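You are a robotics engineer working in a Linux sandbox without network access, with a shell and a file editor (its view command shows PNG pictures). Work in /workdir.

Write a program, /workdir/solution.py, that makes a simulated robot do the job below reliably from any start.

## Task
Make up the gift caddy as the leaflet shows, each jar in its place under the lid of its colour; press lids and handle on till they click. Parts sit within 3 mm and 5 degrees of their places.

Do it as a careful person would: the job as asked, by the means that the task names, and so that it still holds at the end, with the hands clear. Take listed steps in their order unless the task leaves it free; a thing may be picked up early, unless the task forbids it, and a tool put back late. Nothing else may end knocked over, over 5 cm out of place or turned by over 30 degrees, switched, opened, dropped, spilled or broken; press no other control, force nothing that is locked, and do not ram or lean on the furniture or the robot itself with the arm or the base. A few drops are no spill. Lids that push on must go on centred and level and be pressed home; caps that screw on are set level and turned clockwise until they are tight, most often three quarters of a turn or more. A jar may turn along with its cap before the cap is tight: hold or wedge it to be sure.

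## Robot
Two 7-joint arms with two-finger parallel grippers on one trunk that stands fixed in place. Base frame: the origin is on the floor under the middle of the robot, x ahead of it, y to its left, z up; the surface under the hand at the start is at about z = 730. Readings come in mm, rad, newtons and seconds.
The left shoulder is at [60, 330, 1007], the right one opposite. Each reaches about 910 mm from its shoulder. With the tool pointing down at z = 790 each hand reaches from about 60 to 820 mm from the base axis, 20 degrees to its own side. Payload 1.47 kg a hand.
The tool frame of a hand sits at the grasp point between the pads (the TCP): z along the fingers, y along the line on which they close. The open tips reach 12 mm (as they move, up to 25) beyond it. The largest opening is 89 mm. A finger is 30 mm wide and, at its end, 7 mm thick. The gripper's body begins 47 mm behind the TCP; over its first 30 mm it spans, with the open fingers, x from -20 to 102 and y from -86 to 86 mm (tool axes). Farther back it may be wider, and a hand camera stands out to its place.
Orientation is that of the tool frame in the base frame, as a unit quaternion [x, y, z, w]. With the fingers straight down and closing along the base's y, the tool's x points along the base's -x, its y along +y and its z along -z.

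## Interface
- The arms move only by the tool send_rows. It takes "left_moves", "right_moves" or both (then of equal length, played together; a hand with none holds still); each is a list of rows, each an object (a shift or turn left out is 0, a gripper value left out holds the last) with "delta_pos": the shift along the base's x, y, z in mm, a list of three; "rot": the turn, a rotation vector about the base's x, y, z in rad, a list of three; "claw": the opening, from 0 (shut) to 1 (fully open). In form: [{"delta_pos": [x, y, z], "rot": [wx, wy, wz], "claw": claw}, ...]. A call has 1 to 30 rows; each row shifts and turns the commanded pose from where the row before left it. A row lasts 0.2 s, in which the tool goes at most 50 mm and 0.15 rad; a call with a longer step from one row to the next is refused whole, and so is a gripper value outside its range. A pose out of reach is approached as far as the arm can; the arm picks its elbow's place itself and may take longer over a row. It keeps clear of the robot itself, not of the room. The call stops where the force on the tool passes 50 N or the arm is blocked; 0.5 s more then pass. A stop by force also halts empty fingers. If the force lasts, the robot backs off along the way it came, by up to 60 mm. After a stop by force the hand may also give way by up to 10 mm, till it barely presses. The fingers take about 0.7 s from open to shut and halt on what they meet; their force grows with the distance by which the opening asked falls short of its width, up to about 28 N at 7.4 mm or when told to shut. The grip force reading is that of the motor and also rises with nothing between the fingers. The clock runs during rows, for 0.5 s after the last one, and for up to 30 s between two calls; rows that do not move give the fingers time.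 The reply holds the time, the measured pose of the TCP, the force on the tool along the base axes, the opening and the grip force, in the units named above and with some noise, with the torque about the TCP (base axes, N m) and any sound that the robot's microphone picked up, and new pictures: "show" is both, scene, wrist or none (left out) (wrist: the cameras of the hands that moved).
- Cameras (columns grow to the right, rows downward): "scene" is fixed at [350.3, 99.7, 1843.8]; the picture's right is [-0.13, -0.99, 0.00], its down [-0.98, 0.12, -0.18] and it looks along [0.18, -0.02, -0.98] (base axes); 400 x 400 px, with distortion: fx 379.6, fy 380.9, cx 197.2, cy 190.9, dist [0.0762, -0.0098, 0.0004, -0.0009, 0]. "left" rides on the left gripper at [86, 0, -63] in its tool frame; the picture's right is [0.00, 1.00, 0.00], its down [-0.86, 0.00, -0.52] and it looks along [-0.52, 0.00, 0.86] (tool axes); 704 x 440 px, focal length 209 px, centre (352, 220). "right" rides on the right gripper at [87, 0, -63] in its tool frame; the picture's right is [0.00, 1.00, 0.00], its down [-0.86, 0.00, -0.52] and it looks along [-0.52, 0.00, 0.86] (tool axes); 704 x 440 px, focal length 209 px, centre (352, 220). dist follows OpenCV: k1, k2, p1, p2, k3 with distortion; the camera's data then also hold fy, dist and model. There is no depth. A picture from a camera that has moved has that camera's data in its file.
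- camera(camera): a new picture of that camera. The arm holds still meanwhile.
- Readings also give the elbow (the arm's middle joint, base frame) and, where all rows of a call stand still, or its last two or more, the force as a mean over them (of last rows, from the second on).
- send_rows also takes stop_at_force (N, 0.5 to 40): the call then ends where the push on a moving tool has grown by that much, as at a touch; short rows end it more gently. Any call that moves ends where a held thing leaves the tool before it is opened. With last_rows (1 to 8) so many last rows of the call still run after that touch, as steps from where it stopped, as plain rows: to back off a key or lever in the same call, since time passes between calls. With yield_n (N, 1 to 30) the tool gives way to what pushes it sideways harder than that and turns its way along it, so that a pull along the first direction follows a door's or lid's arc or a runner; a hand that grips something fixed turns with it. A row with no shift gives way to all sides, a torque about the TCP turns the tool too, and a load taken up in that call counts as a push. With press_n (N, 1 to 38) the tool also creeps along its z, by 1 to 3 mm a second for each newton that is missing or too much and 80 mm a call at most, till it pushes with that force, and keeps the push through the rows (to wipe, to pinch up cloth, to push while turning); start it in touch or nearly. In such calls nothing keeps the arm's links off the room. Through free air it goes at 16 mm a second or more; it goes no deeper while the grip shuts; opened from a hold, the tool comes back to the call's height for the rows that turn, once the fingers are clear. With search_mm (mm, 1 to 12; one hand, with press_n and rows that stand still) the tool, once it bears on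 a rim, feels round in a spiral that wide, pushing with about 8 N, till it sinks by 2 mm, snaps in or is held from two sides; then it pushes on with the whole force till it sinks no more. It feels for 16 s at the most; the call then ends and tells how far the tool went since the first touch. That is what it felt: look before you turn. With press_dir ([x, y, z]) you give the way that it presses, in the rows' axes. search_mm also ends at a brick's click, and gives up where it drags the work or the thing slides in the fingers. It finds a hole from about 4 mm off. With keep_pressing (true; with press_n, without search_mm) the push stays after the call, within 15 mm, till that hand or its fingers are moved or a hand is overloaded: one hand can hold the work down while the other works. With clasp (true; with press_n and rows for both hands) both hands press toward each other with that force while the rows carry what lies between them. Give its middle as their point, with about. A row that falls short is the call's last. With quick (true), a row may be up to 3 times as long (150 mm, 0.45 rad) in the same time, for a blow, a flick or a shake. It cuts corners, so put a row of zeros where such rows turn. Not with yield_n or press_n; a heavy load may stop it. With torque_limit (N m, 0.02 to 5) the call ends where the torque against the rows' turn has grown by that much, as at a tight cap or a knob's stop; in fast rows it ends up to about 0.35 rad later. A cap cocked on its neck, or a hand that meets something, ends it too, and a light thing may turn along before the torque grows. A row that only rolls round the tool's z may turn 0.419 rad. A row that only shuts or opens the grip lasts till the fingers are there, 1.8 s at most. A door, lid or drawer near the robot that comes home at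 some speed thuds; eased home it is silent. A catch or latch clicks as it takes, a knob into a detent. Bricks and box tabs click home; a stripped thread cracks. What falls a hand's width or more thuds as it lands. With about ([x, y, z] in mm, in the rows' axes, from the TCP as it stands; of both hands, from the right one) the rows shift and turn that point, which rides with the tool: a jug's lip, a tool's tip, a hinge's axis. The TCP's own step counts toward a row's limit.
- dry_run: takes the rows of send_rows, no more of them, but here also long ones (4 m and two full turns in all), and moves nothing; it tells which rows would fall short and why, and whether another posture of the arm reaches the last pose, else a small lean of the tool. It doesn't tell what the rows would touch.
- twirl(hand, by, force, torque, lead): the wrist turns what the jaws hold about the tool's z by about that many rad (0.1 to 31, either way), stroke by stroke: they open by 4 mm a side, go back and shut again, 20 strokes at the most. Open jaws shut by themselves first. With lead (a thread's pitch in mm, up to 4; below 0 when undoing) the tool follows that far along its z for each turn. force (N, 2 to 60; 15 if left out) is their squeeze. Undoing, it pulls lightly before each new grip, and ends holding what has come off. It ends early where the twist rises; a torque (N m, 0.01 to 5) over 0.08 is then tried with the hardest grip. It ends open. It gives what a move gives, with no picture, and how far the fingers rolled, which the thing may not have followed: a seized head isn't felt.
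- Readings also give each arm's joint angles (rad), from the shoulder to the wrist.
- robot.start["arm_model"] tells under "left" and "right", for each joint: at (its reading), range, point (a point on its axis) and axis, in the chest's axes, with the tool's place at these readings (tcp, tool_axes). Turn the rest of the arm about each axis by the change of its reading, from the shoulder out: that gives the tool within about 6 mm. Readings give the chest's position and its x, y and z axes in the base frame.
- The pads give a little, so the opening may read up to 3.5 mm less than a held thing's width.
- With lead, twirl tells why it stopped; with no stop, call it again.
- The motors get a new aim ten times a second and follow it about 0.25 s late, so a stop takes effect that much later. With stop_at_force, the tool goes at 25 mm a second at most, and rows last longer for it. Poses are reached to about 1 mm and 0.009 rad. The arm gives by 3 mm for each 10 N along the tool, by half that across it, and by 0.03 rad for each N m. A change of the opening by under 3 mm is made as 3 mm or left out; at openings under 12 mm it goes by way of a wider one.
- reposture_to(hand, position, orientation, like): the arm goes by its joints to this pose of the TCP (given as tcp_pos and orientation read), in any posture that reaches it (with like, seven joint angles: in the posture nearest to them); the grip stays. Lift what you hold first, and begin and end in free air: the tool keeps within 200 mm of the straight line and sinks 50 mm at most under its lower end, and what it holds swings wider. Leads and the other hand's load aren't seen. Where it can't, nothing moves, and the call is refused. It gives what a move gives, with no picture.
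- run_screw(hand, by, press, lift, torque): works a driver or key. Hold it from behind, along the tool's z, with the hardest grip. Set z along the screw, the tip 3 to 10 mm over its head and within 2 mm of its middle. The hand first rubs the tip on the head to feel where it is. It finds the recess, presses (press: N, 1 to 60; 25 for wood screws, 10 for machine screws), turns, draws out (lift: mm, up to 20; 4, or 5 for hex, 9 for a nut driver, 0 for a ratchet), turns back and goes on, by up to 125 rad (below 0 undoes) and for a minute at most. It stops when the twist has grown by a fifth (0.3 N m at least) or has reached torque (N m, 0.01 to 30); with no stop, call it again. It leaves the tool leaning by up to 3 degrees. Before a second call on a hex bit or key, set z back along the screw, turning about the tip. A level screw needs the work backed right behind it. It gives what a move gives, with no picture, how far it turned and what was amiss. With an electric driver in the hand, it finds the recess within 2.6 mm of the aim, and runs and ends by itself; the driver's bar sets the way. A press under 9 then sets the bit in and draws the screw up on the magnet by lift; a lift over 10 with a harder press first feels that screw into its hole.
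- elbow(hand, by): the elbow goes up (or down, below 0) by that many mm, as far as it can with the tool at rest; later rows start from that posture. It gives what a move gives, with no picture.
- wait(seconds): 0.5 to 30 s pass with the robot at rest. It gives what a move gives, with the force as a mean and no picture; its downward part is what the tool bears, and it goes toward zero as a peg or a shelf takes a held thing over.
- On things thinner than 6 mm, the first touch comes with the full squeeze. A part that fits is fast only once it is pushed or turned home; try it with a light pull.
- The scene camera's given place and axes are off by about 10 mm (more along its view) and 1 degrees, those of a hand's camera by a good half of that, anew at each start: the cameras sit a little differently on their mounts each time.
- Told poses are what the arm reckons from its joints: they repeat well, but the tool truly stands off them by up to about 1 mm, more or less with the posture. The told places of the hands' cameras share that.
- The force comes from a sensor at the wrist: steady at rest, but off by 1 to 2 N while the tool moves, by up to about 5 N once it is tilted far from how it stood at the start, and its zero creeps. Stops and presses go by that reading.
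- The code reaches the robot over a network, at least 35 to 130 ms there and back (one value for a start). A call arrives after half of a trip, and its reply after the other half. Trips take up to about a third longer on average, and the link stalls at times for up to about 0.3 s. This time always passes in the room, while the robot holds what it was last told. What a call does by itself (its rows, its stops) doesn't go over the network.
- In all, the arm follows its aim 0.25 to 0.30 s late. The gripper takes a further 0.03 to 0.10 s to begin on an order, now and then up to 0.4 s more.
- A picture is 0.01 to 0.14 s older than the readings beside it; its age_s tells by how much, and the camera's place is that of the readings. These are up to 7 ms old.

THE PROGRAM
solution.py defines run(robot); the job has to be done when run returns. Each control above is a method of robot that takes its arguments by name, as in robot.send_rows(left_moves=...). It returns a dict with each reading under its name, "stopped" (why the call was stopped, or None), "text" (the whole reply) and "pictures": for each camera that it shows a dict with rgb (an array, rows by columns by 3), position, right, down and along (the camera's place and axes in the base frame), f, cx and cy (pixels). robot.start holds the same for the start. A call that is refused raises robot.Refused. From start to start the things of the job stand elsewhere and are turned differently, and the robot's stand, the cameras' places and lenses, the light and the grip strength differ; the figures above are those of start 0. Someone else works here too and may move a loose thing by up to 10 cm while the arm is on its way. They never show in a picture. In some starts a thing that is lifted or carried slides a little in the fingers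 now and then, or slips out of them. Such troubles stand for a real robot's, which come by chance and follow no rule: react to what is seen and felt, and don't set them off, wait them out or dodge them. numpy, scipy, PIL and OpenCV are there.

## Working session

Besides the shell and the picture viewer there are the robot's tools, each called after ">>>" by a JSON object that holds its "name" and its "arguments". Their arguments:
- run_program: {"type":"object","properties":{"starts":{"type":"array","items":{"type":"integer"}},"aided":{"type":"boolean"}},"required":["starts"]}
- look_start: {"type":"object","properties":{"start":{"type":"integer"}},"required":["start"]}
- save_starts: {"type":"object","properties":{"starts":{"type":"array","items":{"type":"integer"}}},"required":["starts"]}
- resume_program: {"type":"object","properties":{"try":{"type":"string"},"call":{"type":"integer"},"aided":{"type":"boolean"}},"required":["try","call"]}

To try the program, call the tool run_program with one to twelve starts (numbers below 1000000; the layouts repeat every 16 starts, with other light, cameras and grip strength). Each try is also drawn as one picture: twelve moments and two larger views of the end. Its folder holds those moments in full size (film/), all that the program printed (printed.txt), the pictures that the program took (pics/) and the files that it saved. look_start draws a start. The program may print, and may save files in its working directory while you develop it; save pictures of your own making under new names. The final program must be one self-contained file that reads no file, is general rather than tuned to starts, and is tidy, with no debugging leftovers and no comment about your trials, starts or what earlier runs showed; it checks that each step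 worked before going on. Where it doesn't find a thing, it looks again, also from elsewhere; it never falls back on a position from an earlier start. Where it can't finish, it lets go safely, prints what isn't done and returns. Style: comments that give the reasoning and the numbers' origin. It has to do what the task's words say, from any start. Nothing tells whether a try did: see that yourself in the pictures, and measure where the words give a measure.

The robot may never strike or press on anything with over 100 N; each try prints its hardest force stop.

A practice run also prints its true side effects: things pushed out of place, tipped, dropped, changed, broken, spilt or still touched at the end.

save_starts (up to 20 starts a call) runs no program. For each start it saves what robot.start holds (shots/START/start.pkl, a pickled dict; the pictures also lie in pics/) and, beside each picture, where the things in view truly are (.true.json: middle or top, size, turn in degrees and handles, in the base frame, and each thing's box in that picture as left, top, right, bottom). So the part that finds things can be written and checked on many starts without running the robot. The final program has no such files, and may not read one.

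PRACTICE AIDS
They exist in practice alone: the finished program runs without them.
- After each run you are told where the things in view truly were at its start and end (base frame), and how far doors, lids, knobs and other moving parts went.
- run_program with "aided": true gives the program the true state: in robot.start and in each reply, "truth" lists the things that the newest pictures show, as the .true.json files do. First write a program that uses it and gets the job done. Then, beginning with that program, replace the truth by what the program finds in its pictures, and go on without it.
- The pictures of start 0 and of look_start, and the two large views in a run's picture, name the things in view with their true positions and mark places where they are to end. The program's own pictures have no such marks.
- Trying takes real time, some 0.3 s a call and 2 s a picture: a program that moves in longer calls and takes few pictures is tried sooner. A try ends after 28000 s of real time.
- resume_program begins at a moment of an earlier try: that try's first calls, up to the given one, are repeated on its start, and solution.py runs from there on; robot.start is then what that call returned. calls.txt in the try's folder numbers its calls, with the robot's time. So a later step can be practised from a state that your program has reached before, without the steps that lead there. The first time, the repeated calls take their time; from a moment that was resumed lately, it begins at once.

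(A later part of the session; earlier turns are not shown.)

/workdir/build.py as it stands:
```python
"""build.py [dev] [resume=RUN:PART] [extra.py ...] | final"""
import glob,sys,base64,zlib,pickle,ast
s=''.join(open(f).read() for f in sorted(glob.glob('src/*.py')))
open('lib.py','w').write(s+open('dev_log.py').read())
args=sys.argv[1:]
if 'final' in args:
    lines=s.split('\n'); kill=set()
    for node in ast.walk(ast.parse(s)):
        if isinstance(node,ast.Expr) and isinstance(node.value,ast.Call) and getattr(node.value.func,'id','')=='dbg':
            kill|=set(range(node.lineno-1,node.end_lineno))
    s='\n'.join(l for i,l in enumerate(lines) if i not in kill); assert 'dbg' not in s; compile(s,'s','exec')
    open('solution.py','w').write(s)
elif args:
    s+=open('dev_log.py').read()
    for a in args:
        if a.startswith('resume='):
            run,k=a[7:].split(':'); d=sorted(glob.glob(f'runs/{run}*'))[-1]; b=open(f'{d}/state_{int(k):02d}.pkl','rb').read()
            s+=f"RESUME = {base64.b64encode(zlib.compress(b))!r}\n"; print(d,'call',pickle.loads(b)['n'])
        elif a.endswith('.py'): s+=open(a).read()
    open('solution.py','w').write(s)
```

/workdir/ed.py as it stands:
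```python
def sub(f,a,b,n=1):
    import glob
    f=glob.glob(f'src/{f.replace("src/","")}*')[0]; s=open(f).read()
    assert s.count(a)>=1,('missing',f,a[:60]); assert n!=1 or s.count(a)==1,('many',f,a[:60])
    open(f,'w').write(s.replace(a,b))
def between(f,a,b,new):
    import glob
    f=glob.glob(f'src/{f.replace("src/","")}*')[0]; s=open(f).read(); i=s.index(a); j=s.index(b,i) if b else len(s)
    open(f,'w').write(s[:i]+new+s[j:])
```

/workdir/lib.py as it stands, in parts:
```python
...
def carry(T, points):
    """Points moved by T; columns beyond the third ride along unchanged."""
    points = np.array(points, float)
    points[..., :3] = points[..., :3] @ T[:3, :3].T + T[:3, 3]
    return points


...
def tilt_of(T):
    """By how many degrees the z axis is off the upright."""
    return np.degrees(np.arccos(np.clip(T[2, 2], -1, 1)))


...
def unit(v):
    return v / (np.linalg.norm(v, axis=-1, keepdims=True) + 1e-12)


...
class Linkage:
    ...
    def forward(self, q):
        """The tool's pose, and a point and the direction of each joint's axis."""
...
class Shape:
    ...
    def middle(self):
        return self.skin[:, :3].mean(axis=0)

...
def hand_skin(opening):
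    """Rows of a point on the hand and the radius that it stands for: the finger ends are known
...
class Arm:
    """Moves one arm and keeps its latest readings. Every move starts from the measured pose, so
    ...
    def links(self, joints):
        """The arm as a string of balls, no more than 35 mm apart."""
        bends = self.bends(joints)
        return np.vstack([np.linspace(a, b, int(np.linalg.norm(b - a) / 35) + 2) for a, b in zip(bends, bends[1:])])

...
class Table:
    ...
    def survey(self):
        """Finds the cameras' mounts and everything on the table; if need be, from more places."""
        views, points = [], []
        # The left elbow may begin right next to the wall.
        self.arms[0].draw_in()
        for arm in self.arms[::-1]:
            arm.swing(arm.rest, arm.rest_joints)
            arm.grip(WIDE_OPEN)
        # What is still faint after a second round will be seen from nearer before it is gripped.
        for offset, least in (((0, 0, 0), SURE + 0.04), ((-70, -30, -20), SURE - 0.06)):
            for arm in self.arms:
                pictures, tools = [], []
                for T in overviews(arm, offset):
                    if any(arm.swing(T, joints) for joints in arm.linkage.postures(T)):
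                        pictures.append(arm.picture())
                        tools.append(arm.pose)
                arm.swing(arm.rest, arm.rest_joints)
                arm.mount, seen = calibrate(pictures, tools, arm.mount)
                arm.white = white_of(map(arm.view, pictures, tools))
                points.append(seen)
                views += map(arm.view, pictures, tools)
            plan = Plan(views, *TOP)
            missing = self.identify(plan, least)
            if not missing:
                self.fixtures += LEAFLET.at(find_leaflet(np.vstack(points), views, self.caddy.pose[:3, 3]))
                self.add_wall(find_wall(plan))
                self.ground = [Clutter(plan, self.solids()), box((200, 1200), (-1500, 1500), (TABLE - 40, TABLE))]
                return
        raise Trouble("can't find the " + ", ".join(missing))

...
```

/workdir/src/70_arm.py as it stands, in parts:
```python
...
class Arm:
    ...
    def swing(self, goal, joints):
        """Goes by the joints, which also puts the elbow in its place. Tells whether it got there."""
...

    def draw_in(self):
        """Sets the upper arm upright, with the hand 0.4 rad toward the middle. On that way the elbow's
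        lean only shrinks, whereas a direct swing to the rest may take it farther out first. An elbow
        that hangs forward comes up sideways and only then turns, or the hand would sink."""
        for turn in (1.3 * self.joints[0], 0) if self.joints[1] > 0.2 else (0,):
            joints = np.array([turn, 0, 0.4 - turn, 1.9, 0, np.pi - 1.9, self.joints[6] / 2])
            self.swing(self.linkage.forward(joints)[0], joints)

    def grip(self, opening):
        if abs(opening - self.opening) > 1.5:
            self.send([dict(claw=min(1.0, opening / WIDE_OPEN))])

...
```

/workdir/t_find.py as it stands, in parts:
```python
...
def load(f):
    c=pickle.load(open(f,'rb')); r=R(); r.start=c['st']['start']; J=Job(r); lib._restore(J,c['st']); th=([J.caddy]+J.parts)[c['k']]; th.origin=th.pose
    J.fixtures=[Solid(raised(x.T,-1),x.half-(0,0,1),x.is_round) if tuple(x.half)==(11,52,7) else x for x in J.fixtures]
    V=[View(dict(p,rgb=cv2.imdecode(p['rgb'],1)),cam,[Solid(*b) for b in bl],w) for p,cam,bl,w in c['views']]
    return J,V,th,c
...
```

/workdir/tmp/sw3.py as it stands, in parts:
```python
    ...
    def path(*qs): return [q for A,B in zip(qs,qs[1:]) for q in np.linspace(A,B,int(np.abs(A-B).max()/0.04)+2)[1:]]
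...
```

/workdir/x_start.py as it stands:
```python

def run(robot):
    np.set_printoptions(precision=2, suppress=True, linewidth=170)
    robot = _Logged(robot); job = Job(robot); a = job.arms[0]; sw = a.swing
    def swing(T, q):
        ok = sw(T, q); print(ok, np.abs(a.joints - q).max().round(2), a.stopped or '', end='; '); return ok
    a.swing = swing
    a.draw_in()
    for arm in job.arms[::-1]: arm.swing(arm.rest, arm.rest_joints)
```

```bash
cd /workdir && python build.py >/dev/null && cat > tmp/sw5.py <<'EOF'
import sys,glob,pickle,time,numpy as np
sys.path.insert(0,'.')
from lib import *
np.set_printoptions(precision=2,suppress=True,linewidth=200)
S=pickle.load(open('tmp/starts.pkl','rb')); W={s%16:w for s,(st,w) in S.items()}
for d in glob.glob('shots/1???'):
    s=int(d[6:]); S[s]=(pickle.load(open(d+'/start.pkl','rb')),W[s%16])
arms={}
for s,(st,wy) in sorted(S.items()):
    class R: start=st
    arms[s]=Arm(R,'left'),wy
print('q2>0.1:',[(s,a.joints[:3].round(2).tolist()) for s,(a,w) in arms.items() if a.joints[1]>0.1])
print(arms[0][0].linkage.limits.T)
for thr,h,q4,k1,lean in [eval(x) for x in sys.argv[1:]]:
  rows=[]
  for s,(a,wy) in arms.items():
    L=a.linkage
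    if a.joints[1]<=thr: continue
    def my(q): l=np.vstack([a.links(q),carry(L.forward(q)[0],hand_skin(89))]); return (l[:,1]+l[:,3]).max()
    def seg(A,B):
        P=np.linspace(A,B,int(np.abs(A-B).max()/0.05)+2); Z=np.array([L.forward(q)[0][:3,3] for q in P]); u=unit(Z[-1]-Z[0])
        return [my(q) for q in P],min(Z[0,2],Z[-1,2])-Z[:,2].min(),np.linalg.norm(np.cross(Z-Z[0],u),axis=1).max(),Z[:,2].min(),Z[:,1].min()
    t=k1*a.joints[0]
    Q=[a.joints,np.array([t,0,h-t,1.9,0,np.pi-1.9,a.joints[6]/2]),np.array([0,lean,h,q4,0,np.pi-q4-lean,a.joints[6]/4]),a.rest_joints]
    G=[seg(A,B) for A,B in zip(Q,Q[1:])]
    E=np.array(sum((g[0] for g in G),[]))
    peak=max([E[i] for i in range(1,len(E)) if E[i]>E[i-1]],default=0)
    rows.append((s,wy,E[0],E[1]-E[0] if E[0]>wy-15 else -99,peak,max(g[1] for g in G),max(g[2] for g in G),min(g[3] for g in G),min(g[4] for g in G)))
  R=np.array(rows); print(thr,h,q4,k1,lean,L.forward(Q[2])[0][:3,3],tilt_of(L.forward(Q[2])[0]))
  for k,name,sg in ((3,'first step',1),(4,'peak',1),(5,'sink',1),(6,'off line',1),(7,'z',-1),(8,'y',-1)):
    o=np.argsort(-sg*R[:,k])[:6]; print('  ',name,[(int(R[i,0]),round(R[i,k],1).item()) for i in o])
EOF
python tmp/sw5.py 0.2,0.4,1.7,1.3,0.2 0.2,0.4,1.6,1.3,0.3 0.2,0.4,1.6,1.0,0.3 0.2,0.3,1.5,1.0,0.4; python tmp/sw4.py 0.4,1.9,0
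```

```text
q2>0.1: [(18, [-0.48, 0.25, 0.65]), (23, [1.31, 1.12, -2.03]), (1011, [1.31, 1.18, -1.96]), (1015, [1.18, 1.12, -2.07]), (1031, [1.33, 1.14, -2.1]), (1042, [1.46, 0.28, -1.63])]
[[-3.05 -2.02 -3.05 -0.05 -3.05 -1.66 -3.05]
 [ 3.05  2.06  3.05  3.16  3.05  3.11  3.05]]
0.2 0.4 1.7 1.3 0.2 [ 554.21  125.18 1007.66] 175.47311761931724
   first step [(18, -1.2), (23, -99.0), (1011, -99.0), (1015, -99.0), (1031, -99.0), (1042, -99.0)]
   peak [(1015, 466.7), (18, 456.1), (1042, 455.6), (23, 455.4), (1031, 455.4), (1011, 455.4)]
   sink [(1015, 38.2), (1031, 33.4), (23, 25.7), (1011, 21.0), (1042, 4.5), (18, 0.0)]
   off line [(1015, 63.9), (1031, 47.7), (23, 41.9), (1011, 37.6), (1042, 32.8), (18, 32.8)]
   z [(1011, 958.2), (1015, 977.5), (23, 980.0), (18, 980.0), (1042, 980.0), (1031, 980.0)]
   y [(18, 125.1), (1031, 125.2), (23, 125.2), (1011, 125.3), (1042, 125.4), (1015, 125.4)]
0.2 0.4 1.6 1.3 0.3 [581.03 118.55 999.74] 173.2654735355935
   first step [(18, -1.2), (23, -99.0), (1011, -99.0), (1015, -99.0), (1031, -99.0), (1042, -99.0)]
   peak [(1015, 466.7), (18, 460.3), (1042, 456.7), (23, 456.4), (1031, 456.4), (1011, 456.4)]
   sink [(1015, 38.2), (1031, 33.4), (23, 25.7), (1011, 21.0), (1042, 5.9), (18, 0.0)]
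   off line [(1015, 63.9), (1031, 47.7), (23, 41.9), (1042, 38.3), (18, 38.3), (1011, 38.2)]
   z [(1011, 958.2), (1015, 977.5), (23, 980.0), (18, 980.0), (1042, 980.0), (1031, 980.0)]
   y [(1042, 117.5), (1031, 117.5), (23, 117.6), (1011, 117.7), (1015, 118.0), (18, 118.5)]
0.2 0.4 1.6 1.0 0.3 [581.03 118.55 999.74] 173.2654735355935
   first step [(18, -1.5), (23, -99.0), (1011, -99.0), (1015, -99.0), (1031, -99.0), (1042, -99.0)]
   peak [(1015, 475.6), (18, 457.4), (1042, 456.7), (23, 456.4), (1031, 456.4), (1011, 456.4)]
   sink [(1031, 76.1), (1015, 74.2), (23, 67.5), (1011, 64.8), (1042, 12.0), (18, 0.0)]
   off line [(1015, 103.0), (1031, 92.5), (23, 85.5), (1011, 78.5), (1042, 38.3), (18, 38.3)]
   z [(1011, 914.4), (1031, 939.9), (1015, 941.5), (23, 948.3), (18, 980.0), (1042, 980.0)]
   y [(1031, 118.1), (23, 118.2), (1042, 118.2), (1011, 118.3), (18, 118.5), (1015, 118.5)]
0.2 0.3 1.5 1.0 0.4 [624.84 165.93 981.76] 173.32465515839723
   first step [(18, -1.3), (23, -99.0), (1011, -99.0), (1015, -99.0), (1031, -99.0), (1042, -99.0)]
   peak [(1015, 485.0), (18, 468.3), (1042, 461.9), (1031, 461.7), (1011, 461.7), (23, 461.7)]
   sink [(1031, 65.6), (1015, 64.2), (23, 57.0), (1011, 53.9), (1042, 8.9), (18, 0.0)]
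   off line [(1015, 94.6), (1031, 82.9), (23, 76.7), (1011, 66.3), (1042, 47.7), (18, 47.6)]
   z [(1011, 925.4), (1031, 950.4), (1015, 951.5), (23, 958.8), (18, 980.0), (1042, 980.0)]
   y [(1042, 162.7), (1031, 163.0), (23, 163.1), (1011, 163.2), (1015, 163.7), (18, 165.8)]
0.4 1.9 0 [ 499.93  143.74 1015.69] 180.0
   first step [(15, -2.0), (1039, -2.4), (18, -2.5), (1023, -2.6), (1007, -2.6), (31, -2.7)]
   peak [(1015, 517.5), (1031, 496.6), (1011, 478.5), (23, 470.7), (1053, 453.6), (1042, 453.5)]
   sink [(1031, 189.2), (1011, 179.6), (23, 178.1), (1015, 169.8), (1042, 50.8), (0, 0.0)]
   off line [(1031, 213.5), (1015, 207.7), (23, 204.6), (1011, 194.7), (9, 124.0), (1033, 115.4)]
   z [(1011, 799.6), (1031, 826.8), (23, 837.7), (1015, 845.9), (1042, 955.9), (1050, 976.1)]
   y [(57, 143.6), (48, 143.6), (13, 143.6), (1041, 143.7), (1, 143.7), (1055, 143.7)]
```

```bash
cd /workdir && cat > tmp/e7.py <<'EOF'
from ed import *
between('70','    def draw_in(self):','    def grip(self, opening):','''    def leave_wall(self):
        """Sets the upper arm upright, with the hand 0.4 rad toward the middle. On that way the elbow's
        lean only shrinks, whereas a direct swing to the rest may take it farther out first. An elbow
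        that hangs inward comes up where it is, or the hand would sink, and then leans to the front."""
        hangs, roll = self.joints[1] > 0.2, self.joints[6] / 2
        for turn, lean, bend in [(1.3 * self.joints[0], 0, 1.9), (0, 0.3, 1.6)] if hangs else [(0, 0, 1.9)]:
            joints = np.array([turn, lean, 0.4 - turn, bend, 0, np.pi - bend - lean, roll])
            self.swing(self.linkage.forward(joints)[0], joints)

''')
sub('75','self.arms[0].draw_in()','self.arms[0].leave_wall()')
EOF
PYTHONPATH=. python tmp/e7.py && sed -i 's/a.draw_in()/a.leave_wall()/' x_start.py && sed -n 68,86p src/70_arm.py && python build.py dev x_start.py
```

```text
        except self.robot.Refused:
            return False
        return not self.stopped

    def leave_wall(self):
        """Sets the upper arm upright, with the hand 0.4 rad toward the middle. On that way the elbow's
        lean only shrinks, whereas a direct swing to the rest may take it farther out first. An elbow
        that hangs inward comes up where it is, or the hand would sink, and then leans to the front."""
        hangs, roll = self.joints[1] > 0.2, self.joints[6] / 2
        for turn, lean, bend in [(1.3 * self.joints[0], 0, 1.9), (0, 0.3, 1.6)] if hangs else [(0, 0, 1.9)]:
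            joints = np.array([turn, lean, 0.4 - turn, bend, 0, np.pi - bend - lean, roll])
            self.swing(self.linkage.forward(joints)[0], joints)

    def grip(self, opening):
        if abs(opening - self.opening) > 1.5:
            self.send([dict(claw=min(1.0, opening / WIDE_OPEN))])

    def press(self, most, deepest):
        """Pushes straight down until it hears a click (True), or feels `most` N or has sunk by
```

>>> {"name": "run_program", "arguments": {"starts": [1042,1015,1031,1011,18]}}

```text
start 1042: the program ran to its end; ended at 11 s after 4 calls; force stops 0; side effects: none; picture: runs/037_start1042/film.png
truly, at the start (base frame, mm): gift caddy middle [728.0, 65.0, 753.0], turned 77.0 degrees; long divider middle [590.0, 30.0, 754.0], turned -90.0 degrees; short divider middle [510.0, 30.0, 754.0], turned -90.0 degrees; short divider middle [550.0, 30.0, 754.0], turned -90.0 degrees; red cracker jar middle [443.0, 281.0, 765.0], turned 153.0 degrees; yellow cracker jar middle [681.0, 279.0, 765.0], turned 38.0 degrees; green cracker jar middle [388.0, 385.0, 765.0], turned 70.0 degrees; pink cracker jar middle [383.0, 114.0, 765.0], turned 168.0 degrees; blue cracker jar middle [567.0, 217.0, 765.0], turned 82.0 degrees; orange cracker jar middle [567.0, 388.0, 765.0], turned 28.0 degrees; gift card middle [810.0, 275.0, 768.0], turned -90.0 degrees; red jar lid middle [620.0, -411.0, 737.0], turned -90.0 degrees; yellow jar lid middle [348.0, -103.0, 737.0], turned -143.0 degrees; green jar lid middle [724.0, -396.0, 737.0], turned -96.0 degrees; pink jar lid middle [840.0, -275.0, 737.0], turned -7.0 degrees; blue jar lid middle [801.0, -164.0, 737.0], turned 121.0 degrees
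truly, at the end (base frame, mm): gift caddy middle [728.0, 65.0, 753.0], turned 77.0 degrees; long divider middle [590.0, 30.0, 754.0], turned -90.0 degrees; short divider middle [510.0, 30.0, 754.0], turned -90.0 degrees; short divider middle [550.0, 30.0, 754.0], turned -90.0 degrees; red cracker jar middle [443.0, 281.0, 765.0], turned 153.0 degrees; yellow cracker jar middle [681.0, 279.0, 765.0], turned 38.0 degrees; green cracker jar middle [388.0, 385.0, 765.0], turned 70.0 degrees; pink cracker jar middle [383.0, 114.0, 765.0], turned 168.0 degrees; blue cracker jar middle [567.0, 217.0, 765.0], turned 82.0 degrees; orange cracker jar middle [567.0, 388.0, 765.0], turned 28.0 degrees; gift card middle [810.0, 275.0, 768.0], turned -90.0 degrees; red jar lid middle [620.0, -411.0, 737.0], turned -90.0 degrees; yellow jar lid middle [348.0, -103.0, 737.0], turned -143.0 degrees; green jar lid middle [724.0, -396.0, 737.0], turned -96.0 degrees; pink jar lid middle [840.0, -275.0, 737.0], turned -7.0 degrees; blue jar lid middle [801.0, -164.0, 737.0], turned 121.0 degrees
True 0.04 ; True 0.02 ; True 0.01 ;

start 1015: the program ran to its end; ended at 11 s after 4 calls; force stops 0; side effects: none; picture: runs/037_start1015/film.png
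truly, at the start (base frame, mm): gift caddy middle [700.0, 83.0, 753.0], turned -96.0 degrees; long divider middle [590.0, 80.0, 754.0], turned -90.0 degrees; short divider middle [510.0, 80.0, 754.0], turned -90.0 degrees; short divider middle [550.0, 80.0, 754.0], turned -90.0 degrees; red cracker jar middle [864.0, 458.0, 765.0], turned 160.0 degrees; yellow cracker jar middle [541.0, 260.0, 765.0], turned -174.0 degrees; green cracker jar middle [680.0, 339.0, 765.0], turned -125.0 degrees; pink cracker jar middle [400.0, 126.0, 765.0], turned 169.0 degrees; blue cracker jar middle [571.0, 351.0, 765.0], turned -151.0 degrees; orange cracker jar middle [454.0, 290.0, 765.0], turned 171.0 degrees; gift card middle [810.0, 325.0, 768.0], turned -90.0 degrees; red jar lid middle [399.0, -79.0, 737.0], turned -95.0 degrees; yellow jar lid middle [457.0, -198.0, 737.0], turned 22.0 degrees; green jar lid middle [505.0, -98.0, 737.0], turned 51.0 degrees; pink jar lid middle [806.0, -129.0, 737.0], turned 115.0 degrees; blue jar lid middle [716.0, -106.0, 737.0], turned -94.0 degrees
truly, at the end (base frame, mm): gift caddy middle [700.0, 83.0, 753.0], turned -96.0 degrees; long divider middle [590.0, 80.0, 754.0], turned -90.0 degrees; short divider middle [510.0, 80.0, 754.0], turned -90.0 degrees; short divider middle [550.0, 80.0, 754.0], turned -90.0 degrees; red cracker jar middle [864.0, 458.0, 765.0], turned 160.0 degrees; yellow cracker jar middle [541.0, 260.0, 765.0], turned -174.0 degrees; green cracker jar middle [680.0, 339.0, 765.0], turned -125.0 degrees; pink cracker jar middle [400.0, 126.0, 765.0], turned 169.0 degrees; blue cracker jar middle [571.0, 351.0, 765.0], turned -151.0 degrees; orange cracker jar middle [454.0, 290.0, 765.0], turned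 171.0 degrees; gift card middle [810.0, 325.0, 768.0], turned -90.0 degrees; red jar lid middle [399.0, -79.0, 737.0], turned -95.0 degrees; yellow jar lid middle [457.0, -198.0, 737.0], turned 22.0 degrees; green jar lid middle [505.0, -98.0, 737.0], turned 51.0 degrees; pink jar lid middle [806.0, -129.0, 737.0], turned 115.0 degrees; blue jar lid middle [716.0, -106.0, 737.0], turned -94.0 degrees
True 0.07 ; True 0.02 ; True 0.01 ;

start 1031: the program ran to its end; ended at 11 s after 4 calls; force stops 0; side effects: none; picture: runs/037_start1031/film.png
truly, at the start (base frame, mm): gift caddy middle [700.0, 83.0, 753.0], turned -96.0 degrees; long divider middle [590.0, 80.0, 754.0], turned -90.0 degrees; short divider middle [510.0, 80.0, 754.0], turned -90.0 degrees; short divider middle [550.0, 80.0, 754.0], turned -90.0 degrees; red cracker jar middle [864.0, 458.0, 765.0], turned 160.0 degrees; yellow cracker jar middle [541.0, 260.0, 765.0], turned -174.0 degrees; green cracker jar middle [680.0, 339.0, 765.0], turned -125.0 degrees; pink cracker jar middle [400.0, 126.0, 765.0], turned 169.0 degrees; blue cracker jar middle [571.0, 351.0, 765.0], turned -151.0 degrees; orange cracker jar middle [454.0, 290.0, 765.0], turned 171.0 degrees; gift card middle [810.0, 325.0, 768.0], turned -90.0 degrees; red jar lid middle [399.0, -79.0, 737.0], turned -95.0 degrees; yellow jar lid middle [457.0, -198.0, 737.0], turned 22.0 degrees; green jar lid middle [505.0, -98.0, 737.0], turned 51.0 degrees; pink jar lid middle [806.0, -129.0, 737.0], turned 115.0 degrees; blue jar lid middle [716.0, -106.0, 737.0], turned -94.0 degrees
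truly, at the end (base frame, mm): gift caddy middle [700.0, 83.0, 753.0], turned -96.0 degrees; long divider middle [590.0, 80.0, 754.0], turned -90.0 degrees; short divider middle [510.0, 80.0, 754.0], turned -90.0 degrees; short divider middle [550.0, 80.0, 754.0], turned -90.0 degrees; red cracker jar middle [864.0, 458.0, 765.0], turned 160.0 degrees; yellow cracker jar middle [541.0, 260.0, 765.0], turned -174.0 degrees; green cracker jar middle [680.0, 339.0, 765.0], turned -125.0 degrees; pink cracker jar middle [400.0, 126.0, 765.0], turned 169.0 degrees; blue cracker jar middle [571.0, 351.0, 765.0], turned -151.0 degrees; orange cracker jar middle [454.0, 290.0, 765.0], turned 171.0 degrees; gift card middle [810.0, 325.0, 768.0], turned -90.0 degrees; red jar lid middle [399.0, -79.0, 737.0], turned -95.0 degrees; yellow jar lid middle [457.0, -198.0, 737.0], turned 22.0 degrees; green jar lid middle [505.0, -98.0, 737.0], turned 51.0 degrees; pink jar lid middle [806.0, -129.0, 737.0], turned 115.0 degrees; blue jar lid middle [716.0, -106.0, 737.0], turned -94.0 degrees
True 0.07 ; True 0.01 ; True 0.01 ;

start 1011: the program ran to its end; ended at 11 s after 4 calls; force stops 0; side effects: none; picture: runs/037_start1011/film.png
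truly, at the start (base frame, mm): gift caddy middle [713.0, 96.0, 753.0], turned -91.0 degrees; long divider middle [590.0, 80.0, 754.0], turned -90.0 degrees; short divider middle [510.0, 80.0, 754.0], turned -90.0 degrees; short divider middle [550.0, 80.0, 754.0], turned -90.0 degrees; red cracker jar middle [891.0, 326.0, 765.0], turned 104.0 degrees; yellow cracker jar middle [447.0, 118.0, 765.0], turned -30.0 degrees; green cracker jar middle [578.0, 252.0, 765.0], turned -165.0 degrees; pink cracker jar middle [475.0, 241.0, 765.0], turned -175.0 degrees; blue cracker jar middle [713.0, 400.0, 765.0], turned -92.0 degrees; orange cracker jar middle [486.0, 381.0, 765.0], turned -46.0 degrees; gift card middle [810.0, 325.0, 768.0], turned -90.0 degrees; red jar lid middle [353.0, -148.0, 737.0], turned 5.0 degrees; yellow jar lid middle [455.0, -99.0, 737.0], turned -161.0 degrees; green jar lid middle [428.0, 24.0, 737.0], turned -127.0 degrees; pink jar lid middle [640.0, -353.0, 737.0], turned -21.0 degrees; blue jar lid middle [614.0, -119.0, 737.0], turned -86.0 degrees
truly, at the end (base frame, mm): gift caddy middle [713.0, 96.0, 753.0], turned -91.0 degrees; long divider middle [590.0, 80.0, 754.0], turned -90.0 degrees; short divider middle [510.0, 80.0, 754.0], turned -90.0 degrees; short divider middle [550.0, 80.0, 754.0], turned -90.0 degrees; red cracker jar middle [891.0, 326.0, 765.0], turned 104.0 degrees; yellow cracker jar middle [447.0, 118.0, 765.0], turned -30.0 degrees; green cracker jar middle [578.0, 252.0, 765.0], turned -165.0 degrees; pink cracker jar middle [475.0, 241.0, 765.0], turned -175.0 degrees; blue cracker jar middle [713.0, 400.0, 765.0], turned -92.0 degrees; orange cracker jar middle [486.0, 381.0, 765.0], turned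 -46.0 degrees; gift card middle [810.0, 325.0, 768.0], turned -90.0 degrees; red jar lid middle [353.0, -148.0, 737.0], turned 5.0 degrees; yellow jar lid middle [455.0, -99.0, 737.0], turned -161.0 degrees; green jar lid middle [428.0, 24.0, 737.0], turned -127.0 degrees; pink jar lid middle [640.0, -353.0, 737.0], turned -21.0 degrees; blue jar lid middle [614.0, -119.0, 737.0], turned -86.0 degrees
True 0.06 ; True 0.02 ; True 0.01 ;

start 18: the program ran to its end; ended at 10 s after 4 calls; force stops 0; side effects: none; picture: runs/037_start18/film.png
truly, at the start (base frame, mm): gift caddy middle [728.0, 65.0, 753.0], turned 77.0 degrees; long divider middle [590.0, 30.0, 754.0], turned -90.0 degrees; short divider middle [510.0, 30.0, 754.0], turned -90.0 degrees; short divider middle [550.0, 30.0, 754.0], turned -90.0 degrees; red cracker jar middle [443.0, 281.0, 765.0], turned 153.0 degrees; yellow cracker jar middle [681.0, 279.0, 765.0], turned 38.0 degrees; green cracker jar middle [388.0, 385.0, 765.0], turned 70.0 degrees; pink cracker jar middle [383.0, 114.0, 765.0], turned 168.0 degrees; blue cracker jar middle [567.0, 217.0, 765.0], turned 82.0 degrees; orange cracker jar middle [567.0, 388.0, 765.0], turned 28.0 degrees; gift card middle [810.0, 275.0, 768.0], turned -90.0 degrees; red jar lid middle [620.0, -411.0, 737.0], turned -90.0 degrees; yellow jar lid middle [348.0, -103.0, 737.0], turned -143.0 degrees; green jar lid middle [724.0, -396.0, 737.0], turned -96.0 degrees; pink jar lid middle [840.0, -275.0, 737.0], turned -7.0 degrees; blue jar lid middle [801.0, -164.0, 737.0], turned 121.0 degrees
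truly, at the end (base frame, mm): gift caddy middle [728.0, 65.0, 753.0], turned 77.0 degrees; long divider middle [590.0, 30.0, 754.0], turned -90.0 degrees; short divider middle [510.0, 30.0, 754.0], turned -90.0 degrees; short divider middle [550.0, 30.0, 754.0], turned -90.0 degrees; red cracker jar middle [443.0, 281.0, 765.0], turned 153.0 degrees; yellow cracker jar middle [681.0, 279.0, 765.0], turned 38.0 degrees; green cracker jar middle [388.0, 385.0, 765.0], turned 70.0 degrees; pink cracker jar middle [383.0, 114.0, 765.0], turned 168.0 degrees; blue cracker jar middle [567.0, 217.0, 765.0], turned 82.0 degrees; orange cracker jar middle [567.0, 388.0, 765.0], turned 28.0 degrees; gift card middle [810.0, 275.0, 768.0], turned -90.0 degrees; red jar lid middle [620.0, -411.0, 737.0], turned -90.0 degrees; yellow jar lid middle [348.0, -103.0, 737.0], turned -143.0 degrees; green jar lid middle [724.0, -396.0, 737.0], turned -96.0 degrees; pink jar lid middle [840.0, -275.0, 737.0], turned -7.0 degrees; blue jar lid middle [801.0, -164.0, 737.0], turned 121.0 degrees
True 0.13 ; True 0.01 ; True 0.01 ;
```

```bash
cd /workdir && python build.py final && wc solution.py && grep -n "dbg\|truth\|pickle\|open(" solution.py | head; python -c "import solution" && cp -r src old/src_038 && cp solution.py old/solution_038.py
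```

```text
  2359  16468 126791 solution.py
```

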